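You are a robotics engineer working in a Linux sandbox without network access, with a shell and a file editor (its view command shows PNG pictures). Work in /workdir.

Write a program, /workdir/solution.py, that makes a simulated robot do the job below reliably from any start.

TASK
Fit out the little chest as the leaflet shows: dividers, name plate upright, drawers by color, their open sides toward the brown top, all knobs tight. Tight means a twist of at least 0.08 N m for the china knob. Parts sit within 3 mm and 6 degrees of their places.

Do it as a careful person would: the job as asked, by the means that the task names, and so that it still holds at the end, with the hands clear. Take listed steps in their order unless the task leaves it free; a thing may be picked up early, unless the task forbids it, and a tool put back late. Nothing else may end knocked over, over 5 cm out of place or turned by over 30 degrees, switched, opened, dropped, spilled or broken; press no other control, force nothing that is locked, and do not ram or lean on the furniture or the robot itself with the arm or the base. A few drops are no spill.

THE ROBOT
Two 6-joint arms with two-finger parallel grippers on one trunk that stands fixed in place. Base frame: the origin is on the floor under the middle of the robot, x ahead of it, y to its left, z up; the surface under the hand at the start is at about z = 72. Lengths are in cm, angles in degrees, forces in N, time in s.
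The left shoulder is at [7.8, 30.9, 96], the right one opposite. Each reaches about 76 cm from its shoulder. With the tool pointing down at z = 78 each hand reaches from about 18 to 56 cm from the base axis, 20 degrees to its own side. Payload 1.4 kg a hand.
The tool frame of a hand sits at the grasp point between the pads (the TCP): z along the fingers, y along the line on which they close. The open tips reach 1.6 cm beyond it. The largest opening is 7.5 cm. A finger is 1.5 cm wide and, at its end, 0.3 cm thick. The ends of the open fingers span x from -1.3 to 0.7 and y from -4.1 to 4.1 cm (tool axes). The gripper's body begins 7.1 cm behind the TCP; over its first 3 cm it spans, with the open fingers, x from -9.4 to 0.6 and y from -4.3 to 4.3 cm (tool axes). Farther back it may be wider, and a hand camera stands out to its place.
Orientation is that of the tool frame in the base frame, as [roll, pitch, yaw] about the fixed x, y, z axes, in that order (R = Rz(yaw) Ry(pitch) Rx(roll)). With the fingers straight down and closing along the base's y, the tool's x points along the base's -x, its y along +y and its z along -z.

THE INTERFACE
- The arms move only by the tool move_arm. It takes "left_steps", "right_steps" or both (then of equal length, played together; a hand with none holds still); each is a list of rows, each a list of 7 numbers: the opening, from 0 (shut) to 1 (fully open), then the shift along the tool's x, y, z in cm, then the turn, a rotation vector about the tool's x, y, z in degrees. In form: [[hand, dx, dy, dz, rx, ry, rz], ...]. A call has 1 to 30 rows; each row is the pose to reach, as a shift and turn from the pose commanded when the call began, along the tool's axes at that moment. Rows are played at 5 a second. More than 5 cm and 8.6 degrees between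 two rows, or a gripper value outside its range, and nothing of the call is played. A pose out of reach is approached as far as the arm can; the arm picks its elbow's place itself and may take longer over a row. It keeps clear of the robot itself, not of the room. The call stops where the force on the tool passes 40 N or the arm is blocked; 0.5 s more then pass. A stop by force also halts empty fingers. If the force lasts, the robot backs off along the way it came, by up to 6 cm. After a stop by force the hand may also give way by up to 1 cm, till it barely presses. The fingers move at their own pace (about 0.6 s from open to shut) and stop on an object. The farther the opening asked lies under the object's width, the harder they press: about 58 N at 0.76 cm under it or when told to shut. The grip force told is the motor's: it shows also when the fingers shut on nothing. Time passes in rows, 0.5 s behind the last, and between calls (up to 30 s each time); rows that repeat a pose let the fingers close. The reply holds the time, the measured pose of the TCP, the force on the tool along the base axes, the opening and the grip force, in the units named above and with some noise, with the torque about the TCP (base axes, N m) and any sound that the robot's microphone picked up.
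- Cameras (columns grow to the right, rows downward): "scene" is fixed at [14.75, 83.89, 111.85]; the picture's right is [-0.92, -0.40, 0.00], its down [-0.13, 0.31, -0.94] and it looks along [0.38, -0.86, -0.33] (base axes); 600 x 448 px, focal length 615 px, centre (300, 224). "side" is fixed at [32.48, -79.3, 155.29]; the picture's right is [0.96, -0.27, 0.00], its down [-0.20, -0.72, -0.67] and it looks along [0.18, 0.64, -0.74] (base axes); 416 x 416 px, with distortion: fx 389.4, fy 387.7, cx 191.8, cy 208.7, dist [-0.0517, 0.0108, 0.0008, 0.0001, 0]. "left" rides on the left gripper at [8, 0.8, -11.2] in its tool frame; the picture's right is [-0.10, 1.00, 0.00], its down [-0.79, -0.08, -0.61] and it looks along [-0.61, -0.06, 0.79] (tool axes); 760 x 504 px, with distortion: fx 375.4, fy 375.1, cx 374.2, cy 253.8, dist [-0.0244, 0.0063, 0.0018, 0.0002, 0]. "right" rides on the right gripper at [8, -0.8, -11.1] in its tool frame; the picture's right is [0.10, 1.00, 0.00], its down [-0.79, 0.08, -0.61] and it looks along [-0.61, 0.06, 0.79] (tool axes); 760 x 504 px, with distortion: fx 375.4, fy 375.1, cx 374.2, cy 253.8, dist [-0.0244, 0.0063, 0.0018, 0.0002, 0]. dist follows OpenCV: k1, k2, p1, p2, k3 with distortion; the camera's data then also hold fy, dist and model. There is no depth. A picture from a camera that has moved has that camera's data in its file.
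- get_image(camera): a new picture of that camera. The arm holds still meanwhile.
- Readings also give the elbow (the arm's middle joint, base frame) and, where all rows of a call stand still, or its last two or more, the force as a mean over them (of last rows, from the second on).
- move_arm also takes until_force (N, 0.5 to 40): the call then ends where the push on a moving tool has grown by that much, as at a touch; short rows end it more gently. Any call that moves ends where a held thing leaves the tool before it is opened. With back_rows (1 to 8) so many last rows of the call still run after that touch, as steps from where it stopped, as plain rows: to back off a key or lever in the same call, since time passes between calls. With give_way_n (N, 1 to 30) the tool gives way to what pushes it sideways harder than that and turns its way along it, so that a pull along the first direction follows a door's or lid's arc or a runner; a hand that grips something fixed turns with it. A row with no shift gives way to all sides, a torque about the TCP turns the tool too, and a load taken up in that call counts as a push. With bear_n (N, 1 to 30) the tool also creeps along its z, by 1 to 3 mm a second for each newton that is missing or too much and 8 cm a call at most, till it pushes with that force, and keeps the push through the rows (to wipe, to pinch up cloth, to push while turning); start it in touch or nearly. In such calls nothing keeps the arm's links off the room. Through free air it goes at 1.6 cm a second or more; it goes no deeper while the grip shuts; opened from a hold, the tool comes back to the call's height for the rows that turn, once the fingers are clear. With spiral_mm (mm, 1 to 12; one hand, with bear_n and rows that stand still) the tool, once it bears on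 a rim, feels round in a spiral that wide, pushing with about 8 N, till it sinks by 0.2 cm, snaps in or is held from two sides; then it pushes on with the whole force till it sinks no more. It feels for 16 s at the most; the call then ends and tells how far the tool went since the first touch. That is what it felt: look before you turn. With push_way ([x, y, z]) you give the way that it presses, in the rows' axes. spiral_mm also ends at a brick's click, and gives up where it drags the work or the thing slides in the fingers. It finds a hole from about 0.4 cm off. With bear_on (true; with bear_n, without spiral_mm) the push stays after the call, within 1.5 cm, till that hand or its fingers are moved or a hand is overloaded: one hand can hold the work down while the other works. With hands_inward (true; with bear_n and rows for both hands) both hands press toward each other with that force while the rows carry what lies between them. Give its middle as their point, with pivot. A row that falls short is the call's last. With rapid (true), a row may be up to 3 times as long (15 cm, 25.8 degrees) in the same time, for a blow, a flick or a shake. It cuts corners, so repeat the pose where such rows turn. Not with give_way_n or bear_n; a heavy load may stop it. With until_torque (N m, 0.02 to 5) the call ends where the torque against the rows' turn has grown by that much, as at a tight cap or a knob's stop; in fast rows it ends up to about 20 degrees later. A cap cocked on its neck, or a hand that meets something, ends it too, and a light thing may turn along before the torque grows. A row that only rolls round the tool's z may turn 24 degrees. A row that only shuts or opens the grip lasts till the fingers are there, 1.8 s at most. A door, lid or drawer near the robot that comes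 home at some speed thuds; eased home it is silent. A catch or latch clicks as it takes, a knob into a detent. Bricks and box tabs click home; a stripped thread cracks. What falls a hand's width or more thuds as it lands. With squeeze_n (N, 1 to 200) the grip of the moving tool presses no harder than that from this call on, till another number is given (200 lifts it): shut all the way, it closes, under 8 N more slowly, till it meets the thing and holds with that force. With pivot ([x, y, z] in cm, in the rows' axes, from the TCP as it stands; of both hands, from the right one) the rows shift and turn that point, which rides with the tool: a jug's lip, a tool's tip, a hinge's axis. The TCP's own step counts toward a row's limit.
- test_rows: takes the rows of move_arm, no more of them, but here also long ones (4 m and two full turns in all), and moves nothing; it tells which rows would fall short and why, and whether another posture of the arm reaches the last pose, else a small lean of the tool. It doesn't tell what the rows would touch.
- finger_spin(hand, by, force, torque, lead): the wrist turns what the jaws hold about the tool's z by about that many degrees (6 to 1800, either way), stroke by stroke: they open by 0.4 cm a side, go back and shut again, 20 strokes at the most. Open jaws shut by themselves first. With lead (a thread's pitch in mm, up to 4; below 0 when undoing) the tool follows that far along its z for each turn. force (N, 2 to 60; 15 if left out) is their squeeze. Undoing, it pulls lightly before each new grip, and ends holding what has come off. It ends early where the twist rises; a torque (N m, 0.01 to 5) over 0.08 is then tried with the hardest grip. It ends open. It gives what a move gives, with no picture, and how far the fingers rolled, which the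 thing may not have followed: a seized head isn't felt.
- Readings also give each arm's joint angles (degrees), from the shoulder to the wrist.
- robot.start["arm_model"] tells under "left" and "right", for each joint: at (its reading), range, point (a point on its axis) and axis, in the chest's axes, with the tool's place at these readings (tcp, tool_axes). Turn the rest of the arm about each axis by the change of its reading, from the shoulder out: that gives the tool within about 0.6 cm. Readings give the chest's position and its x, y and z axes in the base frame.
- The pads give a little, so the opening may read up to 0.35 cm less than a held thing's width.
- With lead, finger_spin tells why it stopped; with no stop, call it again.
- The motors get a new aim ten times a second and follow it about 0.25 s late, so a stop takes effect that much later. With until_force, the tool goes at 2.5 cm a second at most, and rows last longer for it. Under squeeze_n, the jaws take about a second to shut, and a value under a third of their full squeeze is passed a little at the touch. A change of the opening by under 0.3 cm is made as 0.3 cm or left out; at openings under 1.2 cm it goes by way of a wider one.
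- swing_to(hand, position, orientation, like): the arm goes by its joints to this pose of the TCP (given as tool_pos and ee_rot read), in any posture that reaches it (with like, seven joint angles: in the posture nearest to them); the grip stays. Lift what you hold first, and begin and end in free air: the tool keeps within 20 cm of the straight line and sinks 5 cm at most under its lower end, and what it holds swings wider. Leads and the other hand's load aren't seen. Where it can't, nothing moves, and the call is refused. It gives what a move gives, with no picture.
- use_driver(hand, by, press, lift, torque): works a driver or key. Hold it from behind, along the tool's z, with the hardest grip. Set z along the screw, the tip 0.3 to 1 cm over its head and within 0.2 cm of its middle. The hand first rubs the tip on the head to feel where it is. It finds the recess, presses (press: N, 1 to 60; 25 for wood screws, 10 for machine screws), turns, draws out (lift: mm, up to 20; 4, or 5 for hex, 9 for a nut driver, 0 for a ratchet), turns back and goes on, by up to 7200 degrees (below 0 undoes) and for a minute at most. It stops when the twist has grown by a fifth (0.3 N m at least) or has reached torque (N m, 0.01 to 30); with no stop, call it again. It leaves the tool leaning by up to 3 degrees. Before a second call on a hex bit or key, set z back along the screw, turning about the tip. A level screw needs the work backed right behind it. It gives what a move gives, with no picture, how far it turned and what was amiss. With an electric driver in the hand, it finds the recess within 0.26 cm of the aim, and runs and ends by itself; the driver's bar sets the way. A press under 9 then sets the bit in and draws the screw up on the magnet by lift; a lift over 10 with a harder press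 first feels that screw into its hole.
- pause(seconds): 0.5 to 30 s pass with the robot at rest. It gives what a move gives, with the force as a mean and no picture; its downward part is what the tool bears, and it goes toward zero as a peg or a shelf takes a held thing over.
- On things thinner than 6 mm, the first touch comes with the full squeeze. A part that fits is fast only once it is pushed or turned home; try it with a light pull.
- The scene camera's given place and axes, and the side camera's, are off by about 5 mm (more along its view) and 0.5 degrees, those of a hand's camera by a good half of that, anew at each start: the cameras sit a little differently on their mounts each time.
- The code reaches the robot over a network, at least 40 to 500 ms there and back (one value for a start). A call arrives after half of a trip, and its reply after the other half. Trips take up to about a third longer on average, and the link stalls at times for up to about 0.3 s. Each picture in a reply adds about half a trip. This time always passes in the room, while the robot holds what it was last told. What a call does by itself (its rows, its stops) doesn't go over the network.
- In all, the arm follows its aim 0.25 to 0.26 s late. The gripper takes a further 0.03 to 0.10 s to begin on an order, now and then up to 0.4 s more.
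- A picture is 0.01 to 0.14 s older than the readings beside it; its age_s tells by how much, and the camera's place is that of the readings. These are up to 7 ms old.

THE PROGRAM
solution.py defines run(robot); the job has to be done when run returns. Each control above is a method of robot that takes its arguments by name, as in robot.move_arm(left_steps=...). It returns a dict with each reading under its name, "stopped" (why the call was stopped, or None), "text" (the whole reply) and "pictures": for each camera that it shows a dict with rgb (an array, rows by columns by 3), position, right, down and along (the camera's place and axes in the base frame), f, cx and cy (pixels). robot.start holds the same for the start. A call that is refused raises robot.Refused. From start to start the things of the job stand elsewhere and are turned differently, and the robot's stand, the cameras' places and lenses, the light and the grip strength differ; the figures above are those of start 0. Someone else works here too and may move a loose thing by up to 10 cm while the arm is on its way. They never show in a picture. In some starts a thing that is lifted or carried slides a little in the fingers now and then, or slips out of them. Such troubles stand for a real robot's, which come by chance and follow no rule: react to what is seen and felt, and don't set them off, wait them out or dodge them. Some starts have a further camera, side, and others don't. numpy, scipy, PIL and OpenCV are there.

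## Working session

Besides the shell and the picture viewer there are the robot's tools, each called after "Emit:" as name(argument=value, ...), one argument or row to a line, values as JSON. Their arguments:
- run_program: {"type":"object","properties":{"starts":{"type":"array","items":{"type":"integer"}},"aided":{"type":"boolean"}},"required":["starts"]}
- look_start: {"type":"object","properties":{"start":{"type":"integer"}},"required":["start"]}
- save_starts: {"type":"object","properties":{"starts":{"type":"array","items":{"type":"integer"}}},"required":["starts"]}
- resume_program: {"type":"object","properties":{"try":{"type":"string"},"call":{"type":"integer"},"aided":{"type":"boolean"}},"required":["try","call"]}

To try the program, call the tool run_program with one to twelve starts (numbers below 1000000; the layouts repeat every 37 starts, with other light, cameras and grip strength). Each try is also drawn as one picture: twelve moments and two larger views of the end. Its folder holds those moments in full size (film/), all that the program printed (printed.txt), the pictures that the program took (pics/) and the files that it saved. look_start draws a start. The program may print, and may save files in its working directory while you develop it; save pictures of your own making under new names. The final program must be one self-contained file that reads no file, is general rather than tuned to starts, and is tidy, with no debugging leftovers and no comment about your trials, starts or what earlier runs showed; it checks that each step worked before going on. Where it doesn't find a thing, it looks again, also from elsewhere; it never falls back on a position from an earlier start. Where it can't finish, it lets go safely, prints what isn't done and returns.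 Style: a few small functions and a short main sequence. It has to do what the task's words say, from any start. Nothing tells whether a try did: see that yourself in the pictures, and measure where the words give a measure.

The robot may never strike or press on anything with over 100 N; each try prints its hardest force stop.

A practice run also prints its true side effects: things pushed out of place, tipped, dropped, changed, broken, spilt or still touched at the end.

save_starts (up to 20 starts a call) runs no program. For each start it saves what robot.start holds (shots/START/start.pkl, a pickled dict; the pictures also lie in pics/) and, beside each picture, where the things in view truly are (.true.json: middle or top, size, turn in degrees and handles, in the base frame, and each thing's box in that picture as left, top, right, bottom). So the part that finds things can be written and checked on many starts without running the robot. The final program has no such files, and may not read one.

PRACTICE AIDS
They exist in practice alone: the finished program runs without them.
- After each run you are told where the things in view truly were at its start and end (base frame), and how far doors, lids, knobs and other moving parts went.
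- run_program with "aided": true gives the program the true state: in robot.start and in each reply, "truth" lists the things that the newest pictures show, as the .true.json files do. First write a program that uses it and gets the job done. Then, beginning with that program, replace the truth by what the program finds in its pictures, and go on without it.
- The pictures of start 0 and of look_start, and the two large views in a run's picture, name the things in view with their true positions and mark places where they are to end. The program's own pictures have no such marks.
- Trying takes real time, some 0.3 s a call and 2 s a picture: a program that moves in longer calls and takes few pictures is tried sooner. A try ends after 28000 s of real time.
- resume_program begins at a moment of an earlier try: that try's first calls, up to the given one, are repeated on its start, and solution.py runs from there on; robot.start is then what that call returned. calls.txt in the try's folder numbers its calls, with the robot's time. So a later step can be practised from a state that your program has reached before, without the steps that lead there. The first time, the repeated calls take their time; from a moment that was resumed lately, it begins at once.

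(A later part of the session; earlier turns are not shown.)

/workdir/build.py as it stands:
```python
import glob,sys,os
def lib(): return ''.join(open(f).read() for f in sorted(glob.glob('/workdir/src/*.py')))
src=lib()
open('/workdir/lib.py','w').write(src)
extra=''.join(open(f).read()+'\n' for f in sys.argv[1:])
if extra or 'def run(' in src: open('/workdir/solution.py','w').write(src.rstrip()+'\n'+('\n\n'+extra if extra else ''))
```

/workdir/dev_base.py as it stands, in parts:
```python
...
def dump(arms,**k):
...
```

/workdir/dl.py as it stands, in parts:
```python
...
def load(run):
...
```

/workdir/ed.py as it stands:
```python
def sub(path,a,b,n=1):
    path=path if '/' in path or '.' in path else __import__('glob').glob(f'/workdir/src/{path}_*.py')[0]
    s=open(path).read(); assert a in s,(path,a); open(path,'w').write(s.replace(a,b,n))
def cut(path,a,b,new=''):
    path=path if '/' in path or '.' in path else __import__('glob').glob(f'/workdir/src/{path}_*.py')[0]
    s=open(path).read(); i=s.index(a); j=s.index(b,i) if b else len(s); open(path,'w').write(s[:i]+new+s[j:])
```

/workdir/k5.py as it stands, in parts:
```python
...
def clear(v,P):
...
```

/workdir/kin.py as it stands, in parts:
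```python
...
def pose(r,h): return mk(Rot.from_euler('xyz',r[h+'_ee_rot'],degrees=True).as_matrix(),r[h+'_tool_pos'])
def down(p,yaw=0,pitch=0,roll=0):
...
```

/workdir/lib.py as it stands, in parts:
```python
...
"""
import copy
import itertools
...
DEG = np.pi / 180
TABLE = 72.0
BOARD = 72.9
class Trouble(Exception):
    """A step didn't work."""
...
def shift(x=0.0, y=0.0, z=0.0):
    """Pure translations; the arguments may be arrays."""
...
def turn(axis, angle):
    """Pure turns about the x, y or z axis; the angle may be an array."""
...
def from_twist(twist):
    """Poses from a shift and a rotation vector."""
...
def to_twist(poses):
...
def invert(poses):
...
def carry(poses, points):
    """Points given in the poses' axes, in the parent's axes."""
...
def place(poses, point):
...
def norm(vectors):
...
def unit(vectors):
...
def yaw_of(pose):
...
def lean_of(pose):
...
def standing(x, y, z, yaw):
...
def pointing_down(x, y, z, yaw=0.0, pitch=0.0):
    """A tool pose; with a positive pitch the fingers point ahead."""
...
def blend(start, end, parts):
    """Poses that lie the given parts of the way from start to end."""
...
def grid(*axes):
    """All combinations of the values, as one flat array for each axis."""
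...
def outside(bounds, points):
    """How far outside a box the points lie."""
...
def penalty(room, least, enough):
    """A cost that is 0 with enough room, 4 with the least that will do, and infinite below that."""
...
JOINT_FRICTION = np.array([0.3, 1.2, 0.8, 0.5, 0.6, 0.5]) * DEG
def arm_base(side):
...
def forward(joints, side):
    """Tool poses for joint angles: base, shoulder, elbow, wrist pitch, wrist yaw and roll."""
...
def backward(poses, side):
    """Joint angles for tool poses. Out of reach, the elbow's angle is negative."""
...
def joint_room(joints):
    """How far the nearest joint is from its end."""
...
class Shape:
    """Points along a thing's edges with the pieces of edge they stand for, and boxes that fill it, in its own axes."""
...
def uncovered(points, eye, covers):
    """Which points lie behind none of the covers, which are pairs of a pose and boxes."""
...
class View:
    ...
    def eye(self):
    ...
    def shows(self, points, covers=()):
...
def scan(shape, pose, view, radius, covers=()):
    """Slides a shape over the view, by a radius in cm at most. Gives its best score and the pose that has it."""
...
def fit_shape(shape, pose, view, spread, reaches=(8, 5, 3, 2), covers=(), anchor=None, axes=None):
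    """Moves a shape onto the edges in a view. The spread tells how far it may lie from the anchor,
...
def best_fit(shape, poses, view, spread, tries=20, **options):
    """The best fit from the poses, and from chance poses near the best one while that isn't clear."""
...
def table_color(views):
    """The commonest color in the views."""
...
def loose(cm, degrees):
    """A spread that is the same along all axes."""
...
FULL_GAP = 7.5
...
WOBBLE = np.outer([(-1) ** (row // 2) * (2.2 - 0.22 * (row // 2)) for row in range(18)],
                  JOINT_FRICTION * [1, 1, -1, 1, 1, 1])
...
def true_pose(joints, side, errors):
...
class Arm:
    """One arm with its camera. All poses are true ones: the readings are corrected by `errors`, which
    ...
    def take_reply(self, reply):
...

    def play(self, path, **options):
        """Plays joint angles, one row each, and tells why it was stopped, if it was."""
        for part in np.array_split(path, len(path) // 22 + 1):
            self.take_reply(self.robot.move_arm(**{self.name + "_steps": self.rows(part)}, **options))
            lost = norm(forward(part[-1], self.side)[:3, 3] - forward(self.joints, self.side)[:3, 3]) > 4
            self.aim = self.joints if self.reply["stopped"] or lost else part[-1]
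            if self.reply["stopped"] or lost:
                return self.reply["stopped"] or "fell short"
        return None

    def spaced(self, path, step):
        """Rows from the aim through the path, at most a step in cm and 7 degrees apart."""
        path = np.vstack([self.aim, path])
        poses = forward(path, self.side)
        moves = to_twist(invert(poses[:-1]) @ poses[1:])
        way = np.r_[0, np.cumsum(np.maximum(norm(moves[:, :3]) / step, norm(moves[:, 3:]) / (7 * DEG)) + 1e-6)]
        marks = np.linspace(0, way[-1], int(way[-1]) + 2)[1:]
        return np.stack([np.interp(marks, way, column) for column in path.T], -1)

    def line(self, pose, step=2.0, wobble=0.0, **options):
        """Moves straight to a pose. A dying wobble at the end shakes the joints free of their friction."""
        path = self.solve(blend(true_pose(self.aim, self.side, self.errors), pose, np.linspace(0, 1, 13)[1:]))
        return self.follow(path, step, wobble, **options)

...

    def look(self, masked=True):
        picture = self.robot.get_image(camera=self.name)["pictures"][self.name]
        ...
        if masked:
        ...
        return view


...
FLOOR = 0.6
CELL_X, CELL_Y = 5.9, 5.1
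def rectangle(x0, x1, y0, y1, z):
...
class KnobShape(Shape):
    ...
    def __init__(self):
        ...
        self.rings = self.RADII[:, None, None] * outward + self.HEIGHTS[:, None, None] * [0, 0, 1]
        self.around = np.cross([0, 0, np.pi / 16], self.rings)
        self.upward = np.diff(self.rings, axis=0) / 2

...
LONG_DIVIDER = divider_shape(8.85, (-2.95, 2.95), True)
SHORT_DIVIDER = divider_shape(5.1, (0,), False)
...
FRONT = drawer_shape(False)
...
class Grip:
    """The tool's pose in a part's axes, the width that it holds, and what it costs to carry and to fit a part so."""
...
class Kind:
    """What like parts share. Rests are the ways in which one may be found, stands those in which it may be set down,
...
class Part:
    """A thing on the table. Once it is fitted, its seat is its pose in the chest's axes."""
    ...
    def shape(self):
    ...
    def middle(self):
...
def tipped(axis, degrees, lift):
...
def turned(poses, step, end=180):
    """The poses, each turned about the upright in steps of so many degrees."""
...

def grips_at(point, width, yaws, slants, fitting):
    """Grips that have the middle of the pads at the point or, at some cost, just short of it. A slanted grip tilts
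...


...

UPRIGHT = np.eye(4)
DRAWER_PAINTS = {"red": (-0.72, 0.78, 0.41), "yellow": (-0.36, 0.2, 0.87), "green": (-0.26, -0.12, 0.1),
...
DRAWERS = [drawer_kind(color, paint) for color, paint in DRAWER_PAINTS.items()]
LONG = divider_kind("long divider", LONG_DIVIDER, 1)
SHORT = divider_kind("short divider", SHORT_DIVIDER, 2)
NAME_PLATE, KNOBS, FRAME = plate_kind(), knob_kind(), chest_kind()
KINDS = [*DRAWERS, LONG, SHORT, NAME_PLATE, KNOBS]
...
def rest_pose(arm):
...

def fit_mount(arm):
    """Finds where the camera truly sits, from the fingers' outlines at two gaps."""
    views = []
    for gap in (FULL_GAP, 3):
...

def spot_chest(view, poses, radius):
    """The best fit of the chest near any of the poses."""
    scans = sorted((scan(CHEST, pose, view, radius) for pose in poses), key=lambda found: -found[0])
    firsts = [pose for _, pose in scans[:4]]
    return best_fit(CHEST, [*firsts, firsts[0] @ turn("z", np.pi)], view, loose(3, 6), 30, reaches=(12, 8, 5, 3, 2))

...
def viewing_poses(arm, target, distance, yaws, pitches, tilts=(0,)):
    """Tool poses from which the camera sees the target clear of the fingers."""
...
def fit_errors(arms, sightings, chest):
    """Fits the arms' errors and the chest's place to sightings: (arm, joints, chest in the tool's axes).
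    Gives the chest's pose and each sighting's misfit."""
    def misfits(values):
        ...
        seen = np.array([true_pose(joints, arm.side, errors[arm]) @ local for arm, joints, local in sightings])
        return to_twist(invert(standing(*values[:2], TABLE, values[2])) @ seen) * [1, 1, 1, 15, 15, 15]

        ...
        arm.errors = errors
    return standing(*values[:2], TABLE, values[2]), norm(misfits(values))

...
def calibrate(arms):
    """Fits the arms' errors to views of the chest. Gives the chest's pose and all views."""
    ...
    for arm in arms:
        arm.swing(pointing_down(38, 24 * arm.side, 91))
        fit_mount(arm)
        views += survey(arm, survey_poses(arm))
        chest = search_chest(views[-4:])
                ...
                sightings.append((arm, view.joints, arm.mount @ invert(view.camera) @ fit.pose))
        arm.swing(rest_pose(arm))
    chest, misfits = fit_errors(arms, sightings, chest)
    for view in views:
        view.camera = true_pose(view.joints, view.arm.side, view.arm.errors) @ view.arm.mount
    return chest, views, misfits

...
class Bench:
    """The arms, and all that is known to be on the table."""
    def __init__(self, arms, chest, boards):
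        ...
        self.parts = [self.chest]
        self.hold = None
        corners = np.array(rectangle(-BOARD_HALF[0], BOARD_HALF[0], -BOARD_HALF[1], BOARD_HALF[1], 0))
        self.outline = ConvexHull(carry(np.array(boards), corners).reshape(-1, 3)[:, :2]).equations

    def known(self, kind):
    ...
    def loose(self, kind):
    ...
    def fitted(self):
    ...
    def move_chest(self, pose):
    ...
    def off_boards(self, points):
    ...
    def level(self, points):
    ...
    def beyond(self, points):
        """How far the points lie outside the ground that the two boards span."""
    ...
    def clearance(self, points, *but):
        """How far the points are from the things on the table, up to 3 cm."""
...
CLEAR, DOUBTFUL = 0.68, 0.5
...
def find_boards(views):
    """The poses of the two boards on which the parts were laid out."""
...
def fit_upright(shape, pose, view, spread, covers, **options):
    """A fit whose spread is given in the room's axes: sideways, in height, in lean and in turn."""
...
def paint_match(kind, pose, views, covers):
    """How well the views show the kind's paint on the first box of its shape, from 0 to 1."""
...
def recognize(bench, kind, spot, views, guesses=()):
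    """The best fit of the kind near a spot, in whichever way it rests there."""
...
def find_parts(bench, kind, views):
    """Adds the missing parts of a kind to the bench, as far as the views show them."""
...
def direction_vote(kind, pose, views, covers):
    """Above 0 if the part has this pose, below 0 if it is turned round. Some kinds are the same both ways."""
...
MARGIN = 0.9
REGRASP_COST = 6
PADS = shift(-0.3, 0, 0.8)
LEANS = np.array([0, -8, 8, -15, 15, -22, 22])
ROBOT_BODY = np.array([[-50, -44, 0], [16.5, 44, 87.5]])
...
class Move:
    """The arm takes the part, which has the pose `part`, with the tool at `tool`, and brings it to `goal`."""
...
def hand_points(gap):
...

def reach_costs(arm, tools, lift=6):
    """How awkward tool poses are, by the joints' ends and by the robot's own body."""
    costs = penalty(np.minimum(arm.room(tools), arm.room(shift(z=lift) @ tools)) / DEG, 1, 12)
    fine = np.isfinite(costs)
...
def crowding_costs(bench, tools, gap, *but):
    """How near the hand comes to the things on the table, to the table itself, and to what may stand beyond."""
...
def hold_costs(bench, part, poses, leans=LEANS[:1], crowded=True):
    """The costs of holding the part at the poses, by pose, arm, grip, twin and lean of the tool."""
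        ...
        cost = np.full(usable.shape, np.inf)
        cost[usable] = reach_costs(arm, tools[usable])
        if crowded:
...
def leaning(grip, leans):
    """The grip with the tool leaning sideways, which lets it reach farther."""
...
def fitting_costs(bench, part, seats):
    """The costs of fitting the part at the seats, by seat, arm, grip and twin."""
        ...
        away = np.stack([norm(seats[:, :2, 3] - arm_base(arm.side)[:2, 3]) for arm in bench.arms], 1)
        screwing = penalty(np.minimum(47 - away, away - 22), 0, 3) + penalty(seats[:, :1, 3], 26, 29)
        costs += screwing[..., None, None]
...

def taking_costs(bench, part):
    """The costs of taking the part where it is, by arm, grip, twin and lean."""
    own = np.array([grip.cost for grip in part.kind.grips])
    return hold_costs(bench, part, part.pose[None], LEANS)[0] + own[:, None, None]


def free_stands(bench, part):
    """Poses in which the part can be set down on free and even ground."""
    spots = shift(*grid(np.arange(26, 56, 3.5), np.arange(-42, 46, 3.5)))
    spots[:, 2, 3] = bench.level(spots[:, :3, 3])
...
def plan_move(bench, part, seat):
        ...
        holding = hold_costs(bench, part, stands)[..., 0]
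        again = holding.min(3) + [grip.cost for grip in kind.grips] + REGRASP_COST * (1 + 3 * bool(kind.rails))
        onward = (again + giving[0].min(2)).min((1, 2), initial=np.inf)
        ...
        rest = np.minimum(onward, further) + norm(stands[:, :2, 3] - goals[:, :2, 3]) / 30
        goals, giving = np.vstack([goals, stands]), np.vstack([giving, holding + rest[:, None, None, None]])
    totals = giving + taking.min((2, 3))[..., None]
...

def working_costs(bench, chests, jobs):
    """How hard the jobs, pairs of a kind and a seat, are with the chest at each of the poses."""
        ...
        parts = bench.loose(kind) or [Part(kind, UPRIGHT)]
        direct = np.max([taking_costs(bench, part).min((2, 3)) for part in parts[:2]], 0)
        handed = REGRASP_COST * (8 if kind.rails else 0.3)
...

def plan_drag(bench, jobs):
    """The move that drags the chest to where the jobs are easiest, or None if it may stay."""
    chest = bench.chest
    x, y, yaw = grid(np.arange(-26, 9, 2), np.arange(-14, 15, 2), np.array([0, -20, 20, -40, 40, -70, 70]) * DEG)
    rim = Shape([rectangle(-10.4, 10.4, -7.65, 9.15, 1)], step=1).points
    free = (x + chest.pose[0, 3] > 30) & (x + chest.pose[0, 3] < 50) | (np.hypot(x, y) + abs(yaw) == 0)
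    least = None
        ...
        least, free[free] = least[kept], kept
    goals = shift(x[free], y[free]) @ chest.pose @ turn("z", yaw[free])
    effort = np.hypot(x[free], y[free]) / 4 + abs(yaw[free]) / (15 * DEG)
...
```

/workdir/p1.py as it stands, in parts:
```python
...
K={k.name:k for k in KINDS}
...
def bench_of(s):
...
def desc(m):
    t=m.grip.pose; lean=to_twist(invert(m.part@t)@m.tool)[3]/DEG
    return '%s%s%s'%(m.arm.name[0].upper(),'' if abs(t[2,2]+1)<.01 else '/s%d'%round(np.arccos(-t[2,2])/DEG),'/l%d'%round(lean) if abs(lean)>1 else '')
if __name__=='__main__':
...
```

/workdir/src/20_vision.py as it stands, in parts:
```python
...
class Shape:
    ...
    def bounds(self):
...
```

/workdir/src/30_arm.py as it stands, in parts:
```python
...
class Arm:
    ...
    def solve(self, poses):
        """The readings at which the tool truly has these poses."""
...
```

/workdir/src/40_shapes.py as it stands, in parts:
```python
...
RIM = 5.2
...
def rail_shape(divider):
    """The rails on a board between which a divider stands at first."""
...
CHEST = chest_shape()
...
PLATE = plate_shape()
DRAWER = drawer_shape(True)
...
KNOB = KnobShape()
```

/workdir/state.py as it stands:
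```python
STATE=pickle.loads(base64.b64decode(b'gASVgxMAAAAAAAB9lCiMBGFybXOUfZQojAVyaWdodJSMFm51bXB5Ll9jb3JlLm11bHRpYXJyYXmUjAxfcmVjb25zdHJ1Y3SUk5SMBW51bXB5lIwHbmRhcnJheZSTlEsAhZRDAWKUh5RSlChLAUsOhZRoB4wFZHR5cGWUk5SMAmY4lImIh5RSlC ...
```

View /workdir/v/m.png

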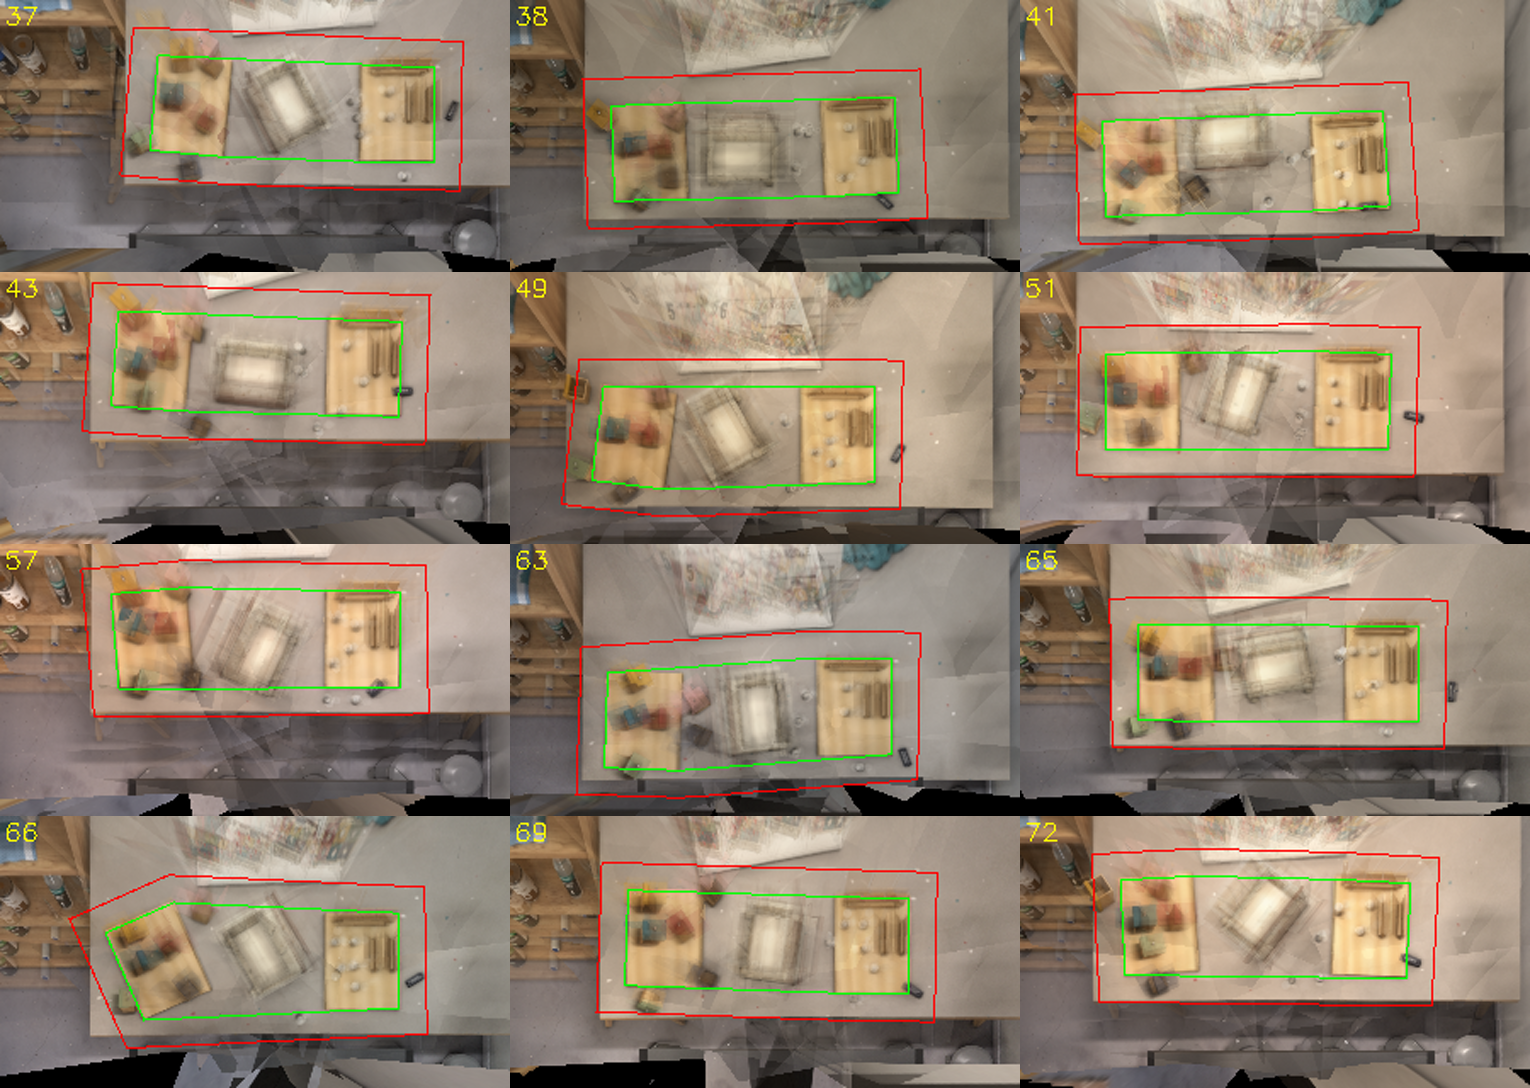

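```bash
cd /workdir && python - <<'E'
from ed import *
cut('45','def grips_at','UPRIGHT = np.eye(4)','''def grips_at(point, width, yaws, slants, fitting=None):
    """Grips that have the middle of the pads at the point or, at some cost, just short of it. A slanted grip tilts
    about the line on which the fingers close. `fitting` has the costs of the slants with which a part can be fitted."""
    return [Grip(pointing_down(*point, yaw * DEG, slant * DEG) @ shift(0.3, 0, -0.8 - short), width,
                 min(abs(slant) / 30, 1) + 5 * short, np.inf if short else (fitting or {}).get(slant, np.inf))
            for yaw in yaws for slant in slants for short in (0, 0.35)]


def divider_kind(name, shape, count):
    fitting = {0: 0, 11: 0.7, 22: 2, -20: 3}
    grips = grips_at((shape.bounds[0, 0] + 2.6, 0, 3.2), 0.5, [0], fitting, fitting)
    return Kind(name, shape, (-0.38, 0.18, 0.41), (0, 0, 3), turned([UPRIGHT], 5), turned([UPRIGHT], 20),
                turned([UPRIGHT], 180, 360), grips, count, rail_shape(shape))


def drawer_kind(color, paint):
    lying = [tipped("x", 87, 2.2), tipped("x", -87, 2.2), tipped("y", 87, 2.55), tipped("y", -87, 2.55)]
    rests = turned([UPRIGHT], 10) + turned([tipped("x", 16, 0), tipped("y", 16, 0)], 15, 360) + turned(lying[::2], 12, 360)
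    slants, fitting = (0, 11, 22, -20, 45, -43, 70, -70, 90, -90, 110, -110), {0: 0, 11: 0.3, 22: 2}
    grips = grips_at((0, 0, 4.9), 4.9, (0, 180), slants, fitting) + grips_at((0, 0, 4.9), 5.7, (90, 270), slants, fitting)
    stands = turned([UPRIGHT], 30, 360) + turned(lying, 60, 360)
    return Kind(color + " drawer", DRAWER, paint, (0, 0, 5), rests, stands, grips=grips)


def plate_kind():
    rests = turned([UPRIGHT], 10) + turned([tipped("x", 18, 0), tipped("y", 14, 0)], 15, 360)
    slants = (0, 11, 25, -15)
    grips = grips_at((0, 0, 1), 2.0, (0, 180), slants) + grips_at((0, 0, 1), 5.4, (90, 270), slants, {0: 0, 11: 0.5})
    return Kind("name plate", PLATE, (-0.72, -0.02, -0.09), (0, 0, 1), rests, turned([UPRIGHT], 30, 360), grips=grips)


def knob_kind():
    """With a slant of 11 degrees the wrist stays above the knob as the hand turns it."""
    rests = [UPRIGHT, tipped("x", 180, 2.4)] + turned([tipped("y", 74, 0.7)], 20, 360)
    stands = rests[:2] + turned([tipped("y", 74, 0.75), tipped("y", 100, 1.5)], 40, 360)
    grips = (grips_at((0, 0, 1.75), 2.3, [0], (11, -15, 30, -33, 42, 58, -58, 74, -74, 90, -90), {11: 0})
             + grips_at((0, 0, 1.25), 2.3, [0], (140, -138, 180)))
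    return Kind("knob", KNOB, (0.33, -0.03, -0.03), (0, 0, 1.8), rests, stands, turned([UPRIGHT], 20, 360), grips, 6)


def chest_kind():
    walls = [((x, y, RIM - 1), (90, 270)) for x in (-9.2, 9.2) for y in (-2.5, 2.5)]
    walls += [((x, -5.45, RIM - 1), (0, 180)) for x in (-5.9, 0, 5.9)]
    return Kind("chest", CHEST, grips=[grip for point, yaws in walls for grip in grips_at(point, 1.2, yaws, (0, 15))])


''')
sub('70','penalty(np.minimum(47 - away, away - 22), 0, 3)','penalty(np.minimum(51.5 - away, away - 20), 0, 4)')
sub('70','''    """The costs of taking the part where it is, by arm, grip, twin and lean."""
    own = np.array([grip.cost for grip in part.kind.grips])
    return hold_costs(bench, part, part.pose[None], LEANS)[0] + own[:, None, None]''','''    """The costs of taking the part where it is, by arm, grip, twin and lean. Only a thin part lines up with the pads."""
    own = np.array([grip.cost for grip in part.kind.grips])
    return hold_costs(bench, part, part.pose[None], LEANS if part.kind.rails else LEANS[:1])[0] + own[:, None, None]''')
cut('70','        again = holding','        goals, giving','''        hold = holding.min(3)
        again = hold + [grip.cost for grip in kind.grips] + REGRASP_COST * (4 if kind.rails else 1)
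        onward = giving[0].min(2)
        for _ in range(3):
            rest = (again + onward).min((1, 2), initial=np.inf) + norm(stands[:, :2, 3] - goals[:, :2, 3]) / 30
            onward = np.minimum(onward, (hold + rest[:, None, None]).min(0, initial=np.inf))
''')
cut('70','    free = (x + chest','    goals = shift(x[free]','''    free, least = np.ones(len(x), bool), None
    for part in np.linspace(0, 1, 9):
        points = carry(shift(x[free] * part, y[free] * part) @ chest.pose @ turn("z", yaw[free] * part), rim)
        on_table = np.where(points[..., 0] < chest.pose[0, 3], 8.7, 3) - bench.beyond(points)
        room = np.min([bench.clearance(points, chest, *bench.fitted()), bench.off_boards(points), on_table], 0)
        least = np.minimum(room[0] - 0.2, 1.2) if least is None else least
        free[free] = (room >= least).all(-1)
''')
sub('70','np.arange(-26, 9, 2), np.arange(-14, 15, 2), np.array([0, -20, 20, -40, 40, -70, 70]) * DEG','np.arange(-18, 7, 2), np.arange(-14, 15, 2), np.arange(-75, 76, 15) * DEG')
sub('p1.py',"np.arccos(-t[2,2])/DEG","np.arccos(np.clip(-t[2,2],-1,1))/DEG")
E
python build.py
export OMP_NUM_THREADS=1 OPENBLAS_NUM_THREADS=1
(python -W ignore p1.py "[37,38,41,43,49,51]" > v/a.txt 2>&1 &) ; python -W ignore p1.py "[57,63,65,66,69,72]" > v/b.txt 2>&1; sleep 30; cat v/a.txt v/b.txt | sed 's/kno:\(.\)\/s11 /k\1 /g'
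```

```text
37 [52.9 -5.4] 27 winf -> (array([ 42.9, -13.4]), -15, 'R', 'w10') 17s
    lon:R/l-15 sho:R sho:R/l8 nam:R red:L yel:L/s45>R gre:L/s43>R/s11 pin:FAIL tea:L>R gre:L>R kR kR kR kR kR kR 16s
38 [37.8 11.4] -90 w15 -> (array([31.8,  9.4]), 0, 'R', 'w8') 16s
    lon:R sho:R sho:R nam:R/s15>L red:L yel:L/s11 gre:L pin:L tea:L gre:L kL kR kR kno:L/s140>L/s90>L/s42>L/s11 kL kR 43s
41 [44.5 17.9] 94 w116 -> (array([42.5, 13.9]), -15, 'L', 'w68') 12s
    lon:R/s11 sho:R/s22 sho:L/s22/l15 nam:R/s15>L red:L yel:L gre:L pin:L tea:L gre:L/s110>L/s45>L kL kno:R/s90>L/s42>L/s11 kL kno:R/s11>L/s11 kL kL 35s
43 [54.5  4.8] 84 winf -> (array([48.5,  8.8]), -15, 'L/s15', 'w126') 12s
    lon:FAIL sho:R/s22 sho:R/s11>L/s11 nam:R>L red:L/s22 yel:L/s45>L/s22 gre:L pin:L/s45>L/s11 tea:L/s11 gre:L kR kno:L/s42>L/s11 kno:L/s42>L/s11 kno:R/s15>L/s11 kno:R/s30>L/s11 kno:R/s30>L/s11 23s
49 [36.7 14.7] 29 w20 -> (array([34.7,  8.7]), 15, 'R', 'w5') 17s
    lon:R sho:R sho:R nam:R red:L yel:L/s110>R/s43>R gre:L pin:L tea:L gre:L kR kL kL kR kR kno:R/s138>R/s90>L/s42>L/s11 40s
57 [51.3  2.2] -24 winf -> (array([45.3,  8.2]), -75, 'L', 'w74') 16s
    lon:R/s11/l22 sho:R/s11>L/s22 sho:R/s11 nam:R/s15>L/s11 red:L yel:L/s45>L gre:L pin:L/s45>L tea:L gre:L kno:R/s15>L/s11 kno:L/s42>L/s11 kno:R/s15>L/s11 kno:R/s11>L/s11 kno:R/s15>L/s11 kno:R/s30>R/s11 31s
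63 [33.5  6.4] 6 w10 -> None 10s
    lon:R sho:R sho:R nam:R/s15>L/s11 red:L yel:L gre:L/s22 pin:L tea:L gre:L kR kL kno:R/s33>L/s11 kL kno:R/s33>R/s11 kR 29s
65 [46.9  4.1] -80 winf -> (array([36.9, -1.9]), -15, 'R', 'w7') 13s
    lon:R/l8 sho:R sho:R nam:R red:L yel:L/s11>L gre:L/s11 pin:L/s90>L/s43>L tea:L gre:L kR kR kR kR kR kR 12s
66 [43.4  2.9] -150 w17 -> (array([37.4, -1.1]), 0, 'R', 'w12') 16s
    lon:R sho:R sho:R nam:R red:L yel:L gre:L pin:L tea:L gre:L kR kL kR kR kR kR 3s
69 [46.2  3.9] 172 winf -> (array([38.2, -0.1]), 0, 'L', 'w10') 16s
    lon:R/l8 sho:R sho:R nam:R red:L>L/s11 yel:L gre:L/s90>L/s43>L pin:L/s45>L tea:L gre:L kR kR kR kno:R/s74>R/s42>L/s11 kR kR 28s
72 [55.8  8.6] 142 winf -> (array([41.8, 10.6]), 30, 'L', 'w23') 15s
    lon:R/s11/l15 sho:R/s22 sho:R/s11 nam:R/s11 red:L/s11 yel:FAIL gre:L pin:L/s22 tea:L gre:L kL kL kR kno:R/s11>L/s11 kno:R/s11>L/s11 kno:R/s15>L/s11 22s
```

```bash
cd /workdir && cat v/a.txt | tail -2; cat > p2.py <<'E'
from p1 import *
np.set_printoptions(precision=2)
for s,name in eval(sys.argv[1]):
    b=bench_of(s); p=max(b.known(K[name]),key=lambda p:lean_of(p.pose)); print(s,name,p.middle,lean_of(p.pose)/DEG,yaw_of(p.pose)/DEG,'axis',p.pose[:3,2],'offboard',b.off_boards(p.middle))
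    b.parts=[p]
    rows=[]
    for a in b.arms:
        for gi,g in enumerate(p.kind.grips[::2]):
          for lean in LEANS:
            T=p.pose@np.array(p.kind.twins)@leaning(g,lean); T=T[(T[:,2,2]<-.5)&(abs(T[:,2,1])<.6)]
            if not len(T): continue
            r=reach_costs(a,T); h=hand_points(g.width+1.8); P=carry(T,h); og=(P[...,2]-b.level(P)-.07*(1.6-h[:,2]))
            for i in range(len(T)):
                rows.append((r[i],a.name[0],gi,round(np.arccos(-g.pose[2,2])/DEG),lean,round(np.arccos(-T[i,2,2])/DEG),'room %.0f %.0f'%(a.room(T[i])/DEG,a.room(shift(z=6)@T[i])/DEG),(a.solve(T[i])/DEG).round(),'ground %.2f'%og[i].min(),a.room(T[i])))
    for r in sorted(rows,key=lambda r:-r[-1])[:6]+sorted([r for r in rows if r[4]==0],key=lambda r:-r[-1])[:2]: print('   ',*r[:-1])
E
python -W ignore p2.py "[(37,'pink drawer'),(72,'yellow drawer'),(43,'long divider'),(57,'long divider')]"
```

```text
51 [47.6 14.2] -18 w126 -> (array([37.6,  8.2]), 15, 'L', 'w19') 15s
    lon:R/l8 sho:R sho:R/s11 nam:R>L/s25>L red:L yel:L/s22 gre:L/s11 pin:L/s90>L/s43>L tea:L gre:L kno:R/s11 kno:L/s11 kno:R/s15>L/s11 kno:R/s11 kno:R/s138>R/s74>R/s42>L/s11 kno:R/s11 49s
37 pink drawer [63.38 16.7  75.48] 0.0 58.092834413293396 axis [0. 0. 1.] offboard -3.561857840737936
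    0.0 l 40 45 -22 49 room 32 31 [-17.  52.  74.   4. -11.  10.] ground 2.73
    0.0 l 40 45 -15 47 room 31 30 [-15.  52.  73.   7.  -2.  12.] ground 3.03
    0.0 l 40 45 -8 46 room 30 29 [-12.  52.  71.  10.   6.  14.] ground 3.34
    0.0 l 40 45 0 45 room 28 27 [-10.  54.  67.  15.  16.  16.] ground 3.72
    0.0 l 4 45 22 49 room 27 25 [-20.  56.  64.  21. -34. -57.] ground 2.84
    0.0 l 40 45 8 46 room 25 24 [-7. 57. 62. 21. 25. 19.] ground 3.34
    0.0 l 40 45 0 45 room 28 27 [-10.  54.  67.  15.  16.  16.] ground 3.72
    inf l 38 22 0 22 room -11 -16 [-12.  83.  -1.  76.   7.  18.] ground 3.85
72 yellow drawer [59.77 55.36 74.5 ] 85.82412974333361 -145.38166580455234 axis [-0.57  0.82  0.07] offboard 5.453997559304778
    0.0 l 29 43 -22 47 room 20 20 [36. 65. 52. 34. 39. 72.] ground 0.47
    0.0 l 42 70 22 27 room 19 18 [ 36.  66.  48.  42.  15. -95.] ground 0.63
    0.0 l 31 70 -22 27 room 18 16 [27. 64. 47. 43. 11. 77.] ground 0.35
    0.0 l 44 90 22 22 room 18 16 [ 30.  65.  47.  46.  -6. -93.] ground 0.46
    0.0 l 40 45 22 45 room 17 18 [ 42.  74.  45.  38.  40. -99.] ground 0.16
    0.0 l 46 110 22 32 room 14 12 [ 24.  68.  40.  52. -27. -91.] ground 0.33
    inf l 42 70 0 16 room -33 -35 [ 36.  99. -23. 103.  15. -88.] ground 1.93
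    inf l 29 43 0 43 room -34 -36 [ 36. 100. -24. 105.  42.  92.] ground 1.49
43 long divider [ 68.1  -27.49  75.1 ] 0.0 89.05471826159997 axis [0. 0. 1.] offboard -2.391162209752528
    2.281192129611556 r 3 20 -22 29 room 6 4 [ -1.  77.  26.  53. -18.  98.] ground 2.11
    inf r 0 0 22 22 room 5 -3 [  0.  75.  23.  59.   1. -89.] ground 2.00
    inf r 1 11 22 24 room 5 -5 [ -3.  75.  22.  60. -11. -88.] ground 1.87
    inf r 2 22 22 31 room 3 -6 [ -6.  76.  20.  61. -22. -87.] ground 1.77
    inf r 0 0 -22 22 room 3 -6 [ 5. 77. 19. 61.  2. 95.] ground 2.00
    inf r 3 20 22 29 room 2 -5 [  6.  80.  18.  60.  21. -91.] ground 2.11
    inf r 3 20 0 20 room -49 -52 [ -1. 107. -39. 112. -20.  90.] ground 2.47
    inf r 0 0 0 0 room -50 -54 [  0. 105. -40. 115.  -0. -89.] ground 2.38
57 long divider [ 67.68 -26.72  75.1 ] 0.0 89.9632422961414 axis [0. 0. 1.] offboard -2.8215973667578123
    1.1663949047183868 r 3 20 -22 29 room 8 6 [  0.  75.  29.  52. -18.  98.] ground 2.11
    3.144125399427428 r 0 0 22 22 room 7 2 [  1.  73.  27.  57.   0. -89.] ground 2.00
    3.845837085964713 r 1 11 22 24 room 7 1 [ -2.  73.  26.  58. -11. -88.] ground 1.87
    inf r 0 0 -22 22 room 5 -1 [ 6. 75. 24. 58.  2. 95.] ground 2.00
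    inf r 2 22 22 31 room 5 -2 [ -5.  74.  24.  59. -22. -87.] ground 1.77
    3.860999729145678 r 3 20 22 29 room 5 1 [  7.  78.  23.  57.  21. -91.] ground 2.11
    inf r 3 20 0 20 room -48 -50 [ -0. 106. -38. 111. -20.  90.] ground 2.47
    inf r 0 0 0 0 room -48 -52 [  1. 104. -38. 114.  -0. -89.] ground 2.38
```

```bash
cd /workdir && python - <<'E'
from ed import *
# ---- arm
cut('30','    def play(self','    def spaced','''    def send(self, path, **options):
        """Plays joint angles in one call, a row each, and tells why it was stopped, if it was."""
        self.take_reply(self.robot.move_arm(**{self.name + "_steps": self.rows(path)}, **options))
        lost = norm((forward(path[-1], self.side) - forward(self.joints, self.side))[:3, 3]) > 4
        stopped = self.reply["stopped"] or ("the arm fell short" if lost else None)
        self.aim = self.joints if stopped else path[-1]
        return stopped

    def play(self, path, **options):
        for part in np.array_split(path, len(path) // 23 + 1):
            stopped = self.send(part, **options)
            if stopped:
                raise Trouble(stopped)

    def reset_aim(self):
        """Rows count from the pose commanded last. This commands a known one."""
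        pose = forward(self.joints, self.side)
        angles = Rotation.from_matrix(pose[:3, :3]).as_euler("xyz", degrees=True).tolist()
        with contextlib.suppress(self.robot.Refused):
            reply = self.robot.swing_to(hand=self.name, position=pose[:3, 3].tolist(), orientation=angles,
                                        like=self.reply[self.name + "_joint angles"])
            self.aim = self.joints
            self.take_reply(reply)

''')
cut('30','    def line(self','    def look(','''    def line(self, pose, step=2.0, wobble=False):
        """Moves straight to a pose. A dying wobble at the end shakes the joints free of their friction."""
        path = self.solve(blend(true_pose(self.aim, self.side, self.errors), pose, np.linspace(0, 1, 13)[1:]))
        if wobble:
            self.play(np.vstack([self.spaced(path, step), path[-1] + WOBBLE, path[-1]]))
            self.aim = (self.aim + self.joints) / 2
        else:
            self.play(self.spaced(path, step))

    def shake(self, poses):
        """Passes the poses with a tremble that keeps the joints from sticking."""
        rows = np.arange(len(poses))[:, None]
        waves = np.clip(1.5 * np.sin(2 * np.pi * rows / [4, 6, 6, 6, 5, 4.5] + 0.4), -1, 1) * [1, 1, -1, 1, 1, 1]
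        path = self.solve(poses) + 1.3 * JOINT_FRICTION * waves * np.minimum(rows[::-1] / 4, 1)
        self.play(np.vstack([self.spaced(path[:1], 3.0), path[1:]]))

    def swing(self, pose):
        """Goes by the joints to a pose, no lower on the way than at the lower end and clear of the arm's base."""
        path = self.aim + np.outer(np.linspace(0, 1, 21), self.solve(pose) - self.aim)
        poses = forward(path, self.side)
        sunk = np.maximum(poses[[0, -1], 2, 3].min() - poses[:, 2, 3], 0)
        out = norm((place(poses, (10, 0, -12)) - arm_base(self.side)[:3, 3])[:, :2])
        near = np.maximum(min(12, out[0], out[-1]) - out, 0)
        moved = backward(shift(near * np.cos(path[:, 0]), near * np.sin(path[:, 0]), sunk) @ poses, self.side)
        self.play(self.spaced(np.where((joint_room(moved) > 0)[:, None], moved, path)[1:], 4.0))

    def set_gap(self, gap, rows=3, **options):
        self.opening = min(gap / FULL_GAP, 1.0)
        self.play(np.tile(self.aim, (rows, 1)), **options)

''')
sub('00','import copy','import contextlib\nimport copy')
sub('40','''        self.around = np.cross''','''        self.points = self.rings[:, ::4].reshape(-1, 3)
        self.around = np.cross''')
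# ---- calibration
sub('50','''        arm.swing(pointing_down(38, 24 * arm.side, 91))
        fit_mount(arm)
''','''        if not any(fit_mount(arm, pointing_down(x, y * arm.side, 91)) for x, y in ((38, 24), (44, 12), (32, 40))):
            print("The", arm.name, "camera's place is unsure.")
''')
sub('50','''def fit_mount(arm):
    """Finds where the camera truly sits, from the fingers' outlines at two gaps."""
    views = []''','''def fit_mount(arm, pose):
    """Finds where the camera truly sits, from the fingers' outlines at two gaps. Tells whether they were clear."""
    arm.swing(pose)
    views = []''')
sub('50','''        arm.swing(rest_pose(arm))
''','''        arm.swing(rest_pose(arm))
        arm.white = table_color([view for view in views if view.arm is arm])
''')
sub('50','''    chest, misfits = fit_errors(arms, sightings, chest)
''','''    chest = fit_errors(arms, sightings, chest)
''')
sub('50','''    return chest, views, misfits''','''        view.white = view.arm.white
    return chest, views''')
sub('50',"values[2]), norm(misfits(values))","values[2])")
sub('50',"Gives the chest's pose and each sighting's misfit.","Gives the chest's pose.")
sub('50','''def spot_chest(view, poses, radius):
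    """The best fit of the chest near any of the poses."""
    scans = sorted((scan(CHEST, pose, view, radius) for pose in poses), key=lambda found: -found[0])
    firsts = [pose for _, pose in scans[:4]]
    return best_fit(CHEST, [*firsts, firsts[0] @ turn("z", np.pi)], view, loose(3, 6), 30, reaches=(12, 8, 5, 3, 2))''','''def spot_chest(view, poses, radius, covers=()):
    """The best fit of the chest near any of the poses."""
    scans = sorted((scan(CHEST, pose, view, radius, covers) for pose in poses), key=lambda found: -found[0])
    firsts = [pose for _, pose in scans[:4]] + [scans[0][1] @ turn("z", np.pi)]
    return best_fit(CHEST, firsts, view, loose(3, 6), 30, reaches=(12, 8, 5, 3, 2), covers=covers)''')
sub('55','''        self.hold = None
''','''        self.hold = None
        self.chance = np.random.default_rng(0)
''')
# ---- planner
sub('70','LEANS = np.array([0, -8, 8, -15, 15, -22, 22])','LEANS = np.array([0, -8, 8, -15, 15, -22, 22, -27, 27])')
sub('70','''def reach_costs(arm, tools, lift=6):''','''def reach_costs(arm, tools, lift):''')
sub('70','''    costs = penalty(np.minimum(arm.room(tools), arm.room(shift(z=lift) @ tools)) / DEG, 1, 12)''','''    room = np.min([arm.room(poses) for poses in (tools, shift(z=lift) @ tools, tools @ shift(z=-6))], 0)
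    costs = penalty(room / DEG, 1, 12)''')
sub('70','reach_costs(arm, tools[usable])','reach_costs(arm, tools[usable], 2.5 if crowded else 6)')
cut('70','def taking_costs','def free_stands','''def taking_costs(bench, part):
    """The costs of taking the part where it is, by arm, grip, twin and lean: to set it down, and to fit it.
    Only a divider lines up with leaning pads, so that it can be fitted so."""
    leans = LEANS if part.kind.rails or part.kind.shape is DRAWER else LEANS[:1]
    costs = hold_costs(bench, part, part.pose[None], leans)[0] + [[[grip.cost]] for grip in part.kind.grips]
    return costs, costs if part.kind.rails else costs[..., :1]


''')
cut('70','def free_stands','def working_costs','''def free_stands(bench, part, avoid):
    """Poses in which the part can be set down on free and even ground, clear of the chest at the poses to avoid."""
    spots = shift(*grid(np.arange(26, 58, 3.5), np.arange(-46, 50, 3.5)))
    spots[:, 2, 3] = bench.level(spots[:, :3, 3])
    spots = spots[(bench.beyond(spots[:, :3, 3]) < 1) & (bench.clearance(spots[:, :3, 3] + [0, 0, 1], part) > 2.9)]
    for chest in avoid:
        spots = spots[outside(CHEST.bounds, carry(invert(chest), spots[:, :3, 3])) > part.kind.shape.radius + 4]
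    stands = (spots[:, None] @ np.array(part.kind.stands)).reshape(-1, 4, 4)
    points = carry(stands, np.vstack([part.kind.shape.corners, part.kind.shape.points[::10]]))
    off = bench.off_boards(points)
    even = (off.min(-1) > 1.5) | (off.max(-1) < -1.5)
    return stands[even & (bench.clearance(points, part).min(-1) > 2) & (bench.beyond(points).max(-1) < 3)]


def stand_costs(bench, part, stands, fitting):
    """The costs of setting the part down at the stands, by stand, arm, grip and twin, with all moves after that."""
    holding = hold_costs(bench, part, stands)[..., 0]
    hold = holding.min(3)
    again = hold + [grip.cost for grip in part.kind.grips] + REGRASP_COST * (5 if part.kind.rails else 1)
    onward = fitting.min(2)
    for _ in range(3):
        rest = (again + onward).min((1, 2), initial=np.inf) + norm(stands[:, :3, 3] - bench.chest.middle) / 30
        onward = np.minimum(onward, (hold + rest[:, None, None]).min(0, initial=np.inf))
    return holding + np.minimum(rest, 80)[:, None, None, None]


def plan_move(bench, part, goal, avoid=()):
    """The part's next move: to its goal if one hand can take it there, else to a stand from where that is easier.
    With poses of the chest to avoid, it is only to be moved aside."""
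    kind, goals = part.kind, goal[None]
    to_stand, to_fit = taking_costs(bench, part)
    fitting = fitting_costs(bench, part, goals)
    totals = fitting + to_fit.min((2, 3))[..., None] + (np.inf if len(avoid) else 0)
    if totals.min() > REGRASP_COST:
        stands = free_stands(bench, part, avoid)
        by_stands = stand_costs(bench, part, stands, fitting[0]) + to_stand.min((2, 3))[..., None]
        goals, totals = np.vstack([goals, stands]), np.vstack([totals, by_stands])
    if totals.min() > (120 if len(avoid) else 80):
        raise Trouble("no hand can take it there")
    goal, arm, grip, goal_twin = np.unravel_index(totals.argmin(), totals.shape)
    taking = (to_stand if goal else to_fit)[arm, grip]
    twin, lean = np.unravel_index(taking.argmin(), taking.shape)
    pose = part.pose @ kind.twins[twin]
    return Move(bench.arms[arm], kind.grips[grip], pose, pose @ leaning(kind.grips[grip], LEANS[lean]),
                goals[goal] @ kind.twins[goal_twin], goal == 0)


''')
sub('70','taking_costs(bench, part).min((2, 3)) for part in parts[:2]','taking_costs(bench, part)[1].min((2, 3)) for part in parts[:2]')
cut('70','def plan_drag',None,'''def in_the_way(bench, ways):
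    """For ways of the chest, each a row of poses: which of the loose parts stand in it."""
    blocking = {}
    for part in bench.parts:
        if part.kind in KINDS and part.seat is None:
            room = outside(CHEST.bounds, carry(invert(ways), carry(part.pose, part.shape.corners))).min(-1)
            blocking[part] = room.min(1) < np.minimum(room[:, 0] - 0.2, 1.0)
    return blocking


def plan_drag(bench, jobs):
    """The move that drags the chest to where the jobs are easiest, or None if it may stay."""
    chest = bench.chest
    x, y, yaw = grid(np.arange(-18, 7, 2), np.arange(-14, 15, 2), np.arange(-75, 76, 15) * DEG)
    parts = np.linspace(0, 1, 7)
    ways = shift(np.outer(x, parts), np.outer(y, parts)) @ chest.pose @ turn("z", np.outer(yaw, parts))
    rim = carry(ways, Shape([rectangle(-10.4, 10.4, -7.2, 9.15, 1)], step=2).points)
    room = np.minimum(bench.off_boards(rim), np.where(rim[..., 0] < chest.pose[0, 3], 8.7, 3) - bench.beyond(rim))
    free = (room >= np.minimum(room[:, :1] - 0.2, 1.2)).all((1, 2))
    goals, effort = ways[free, -1], np.hypot(x, y)[free] / 4 + abs(yaw[free]) / (15 * DEG)
    work = working_costs(bench, goals, jobs)
    clearing = sum(blocks * (100 if part.kind.rails else 5) for part, blocks in in_the_way(bench, ways[free]).items())
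    holding = hold_costs(bench, chest, chest.pose[None]) + hold_costs(bench, chest, goals, crowded=False)
    totals = holding[..., 0, 0] + [grip.cost for grip in FRAME.grips] + (work + effort + clearing)[:, None, None]
    if work[effort == 0].min() <= totals.min() + 4:
        return None
    goal, arm, grip = np.unravel_index(totals.argmin(), totals.shape)
    return Move(bench.arms[arm], FRAME.grips[grip], chest.pose, chest.pose @ FRAME.grips[grip].pose, goals[goal], False)


''')
E
cat > src/75_look.py <<'E'
# ---------------------------------------------------------------- moving about and looking

TRAVEL = 87.5


def overhead(arm, pose):
    """The pose at the height for travel, drawn in toward the arm's base as far as the reach demands."""
    inward = unit((arm_base(arm.side) - pose)[:3, 3] * [1, 1, 0])
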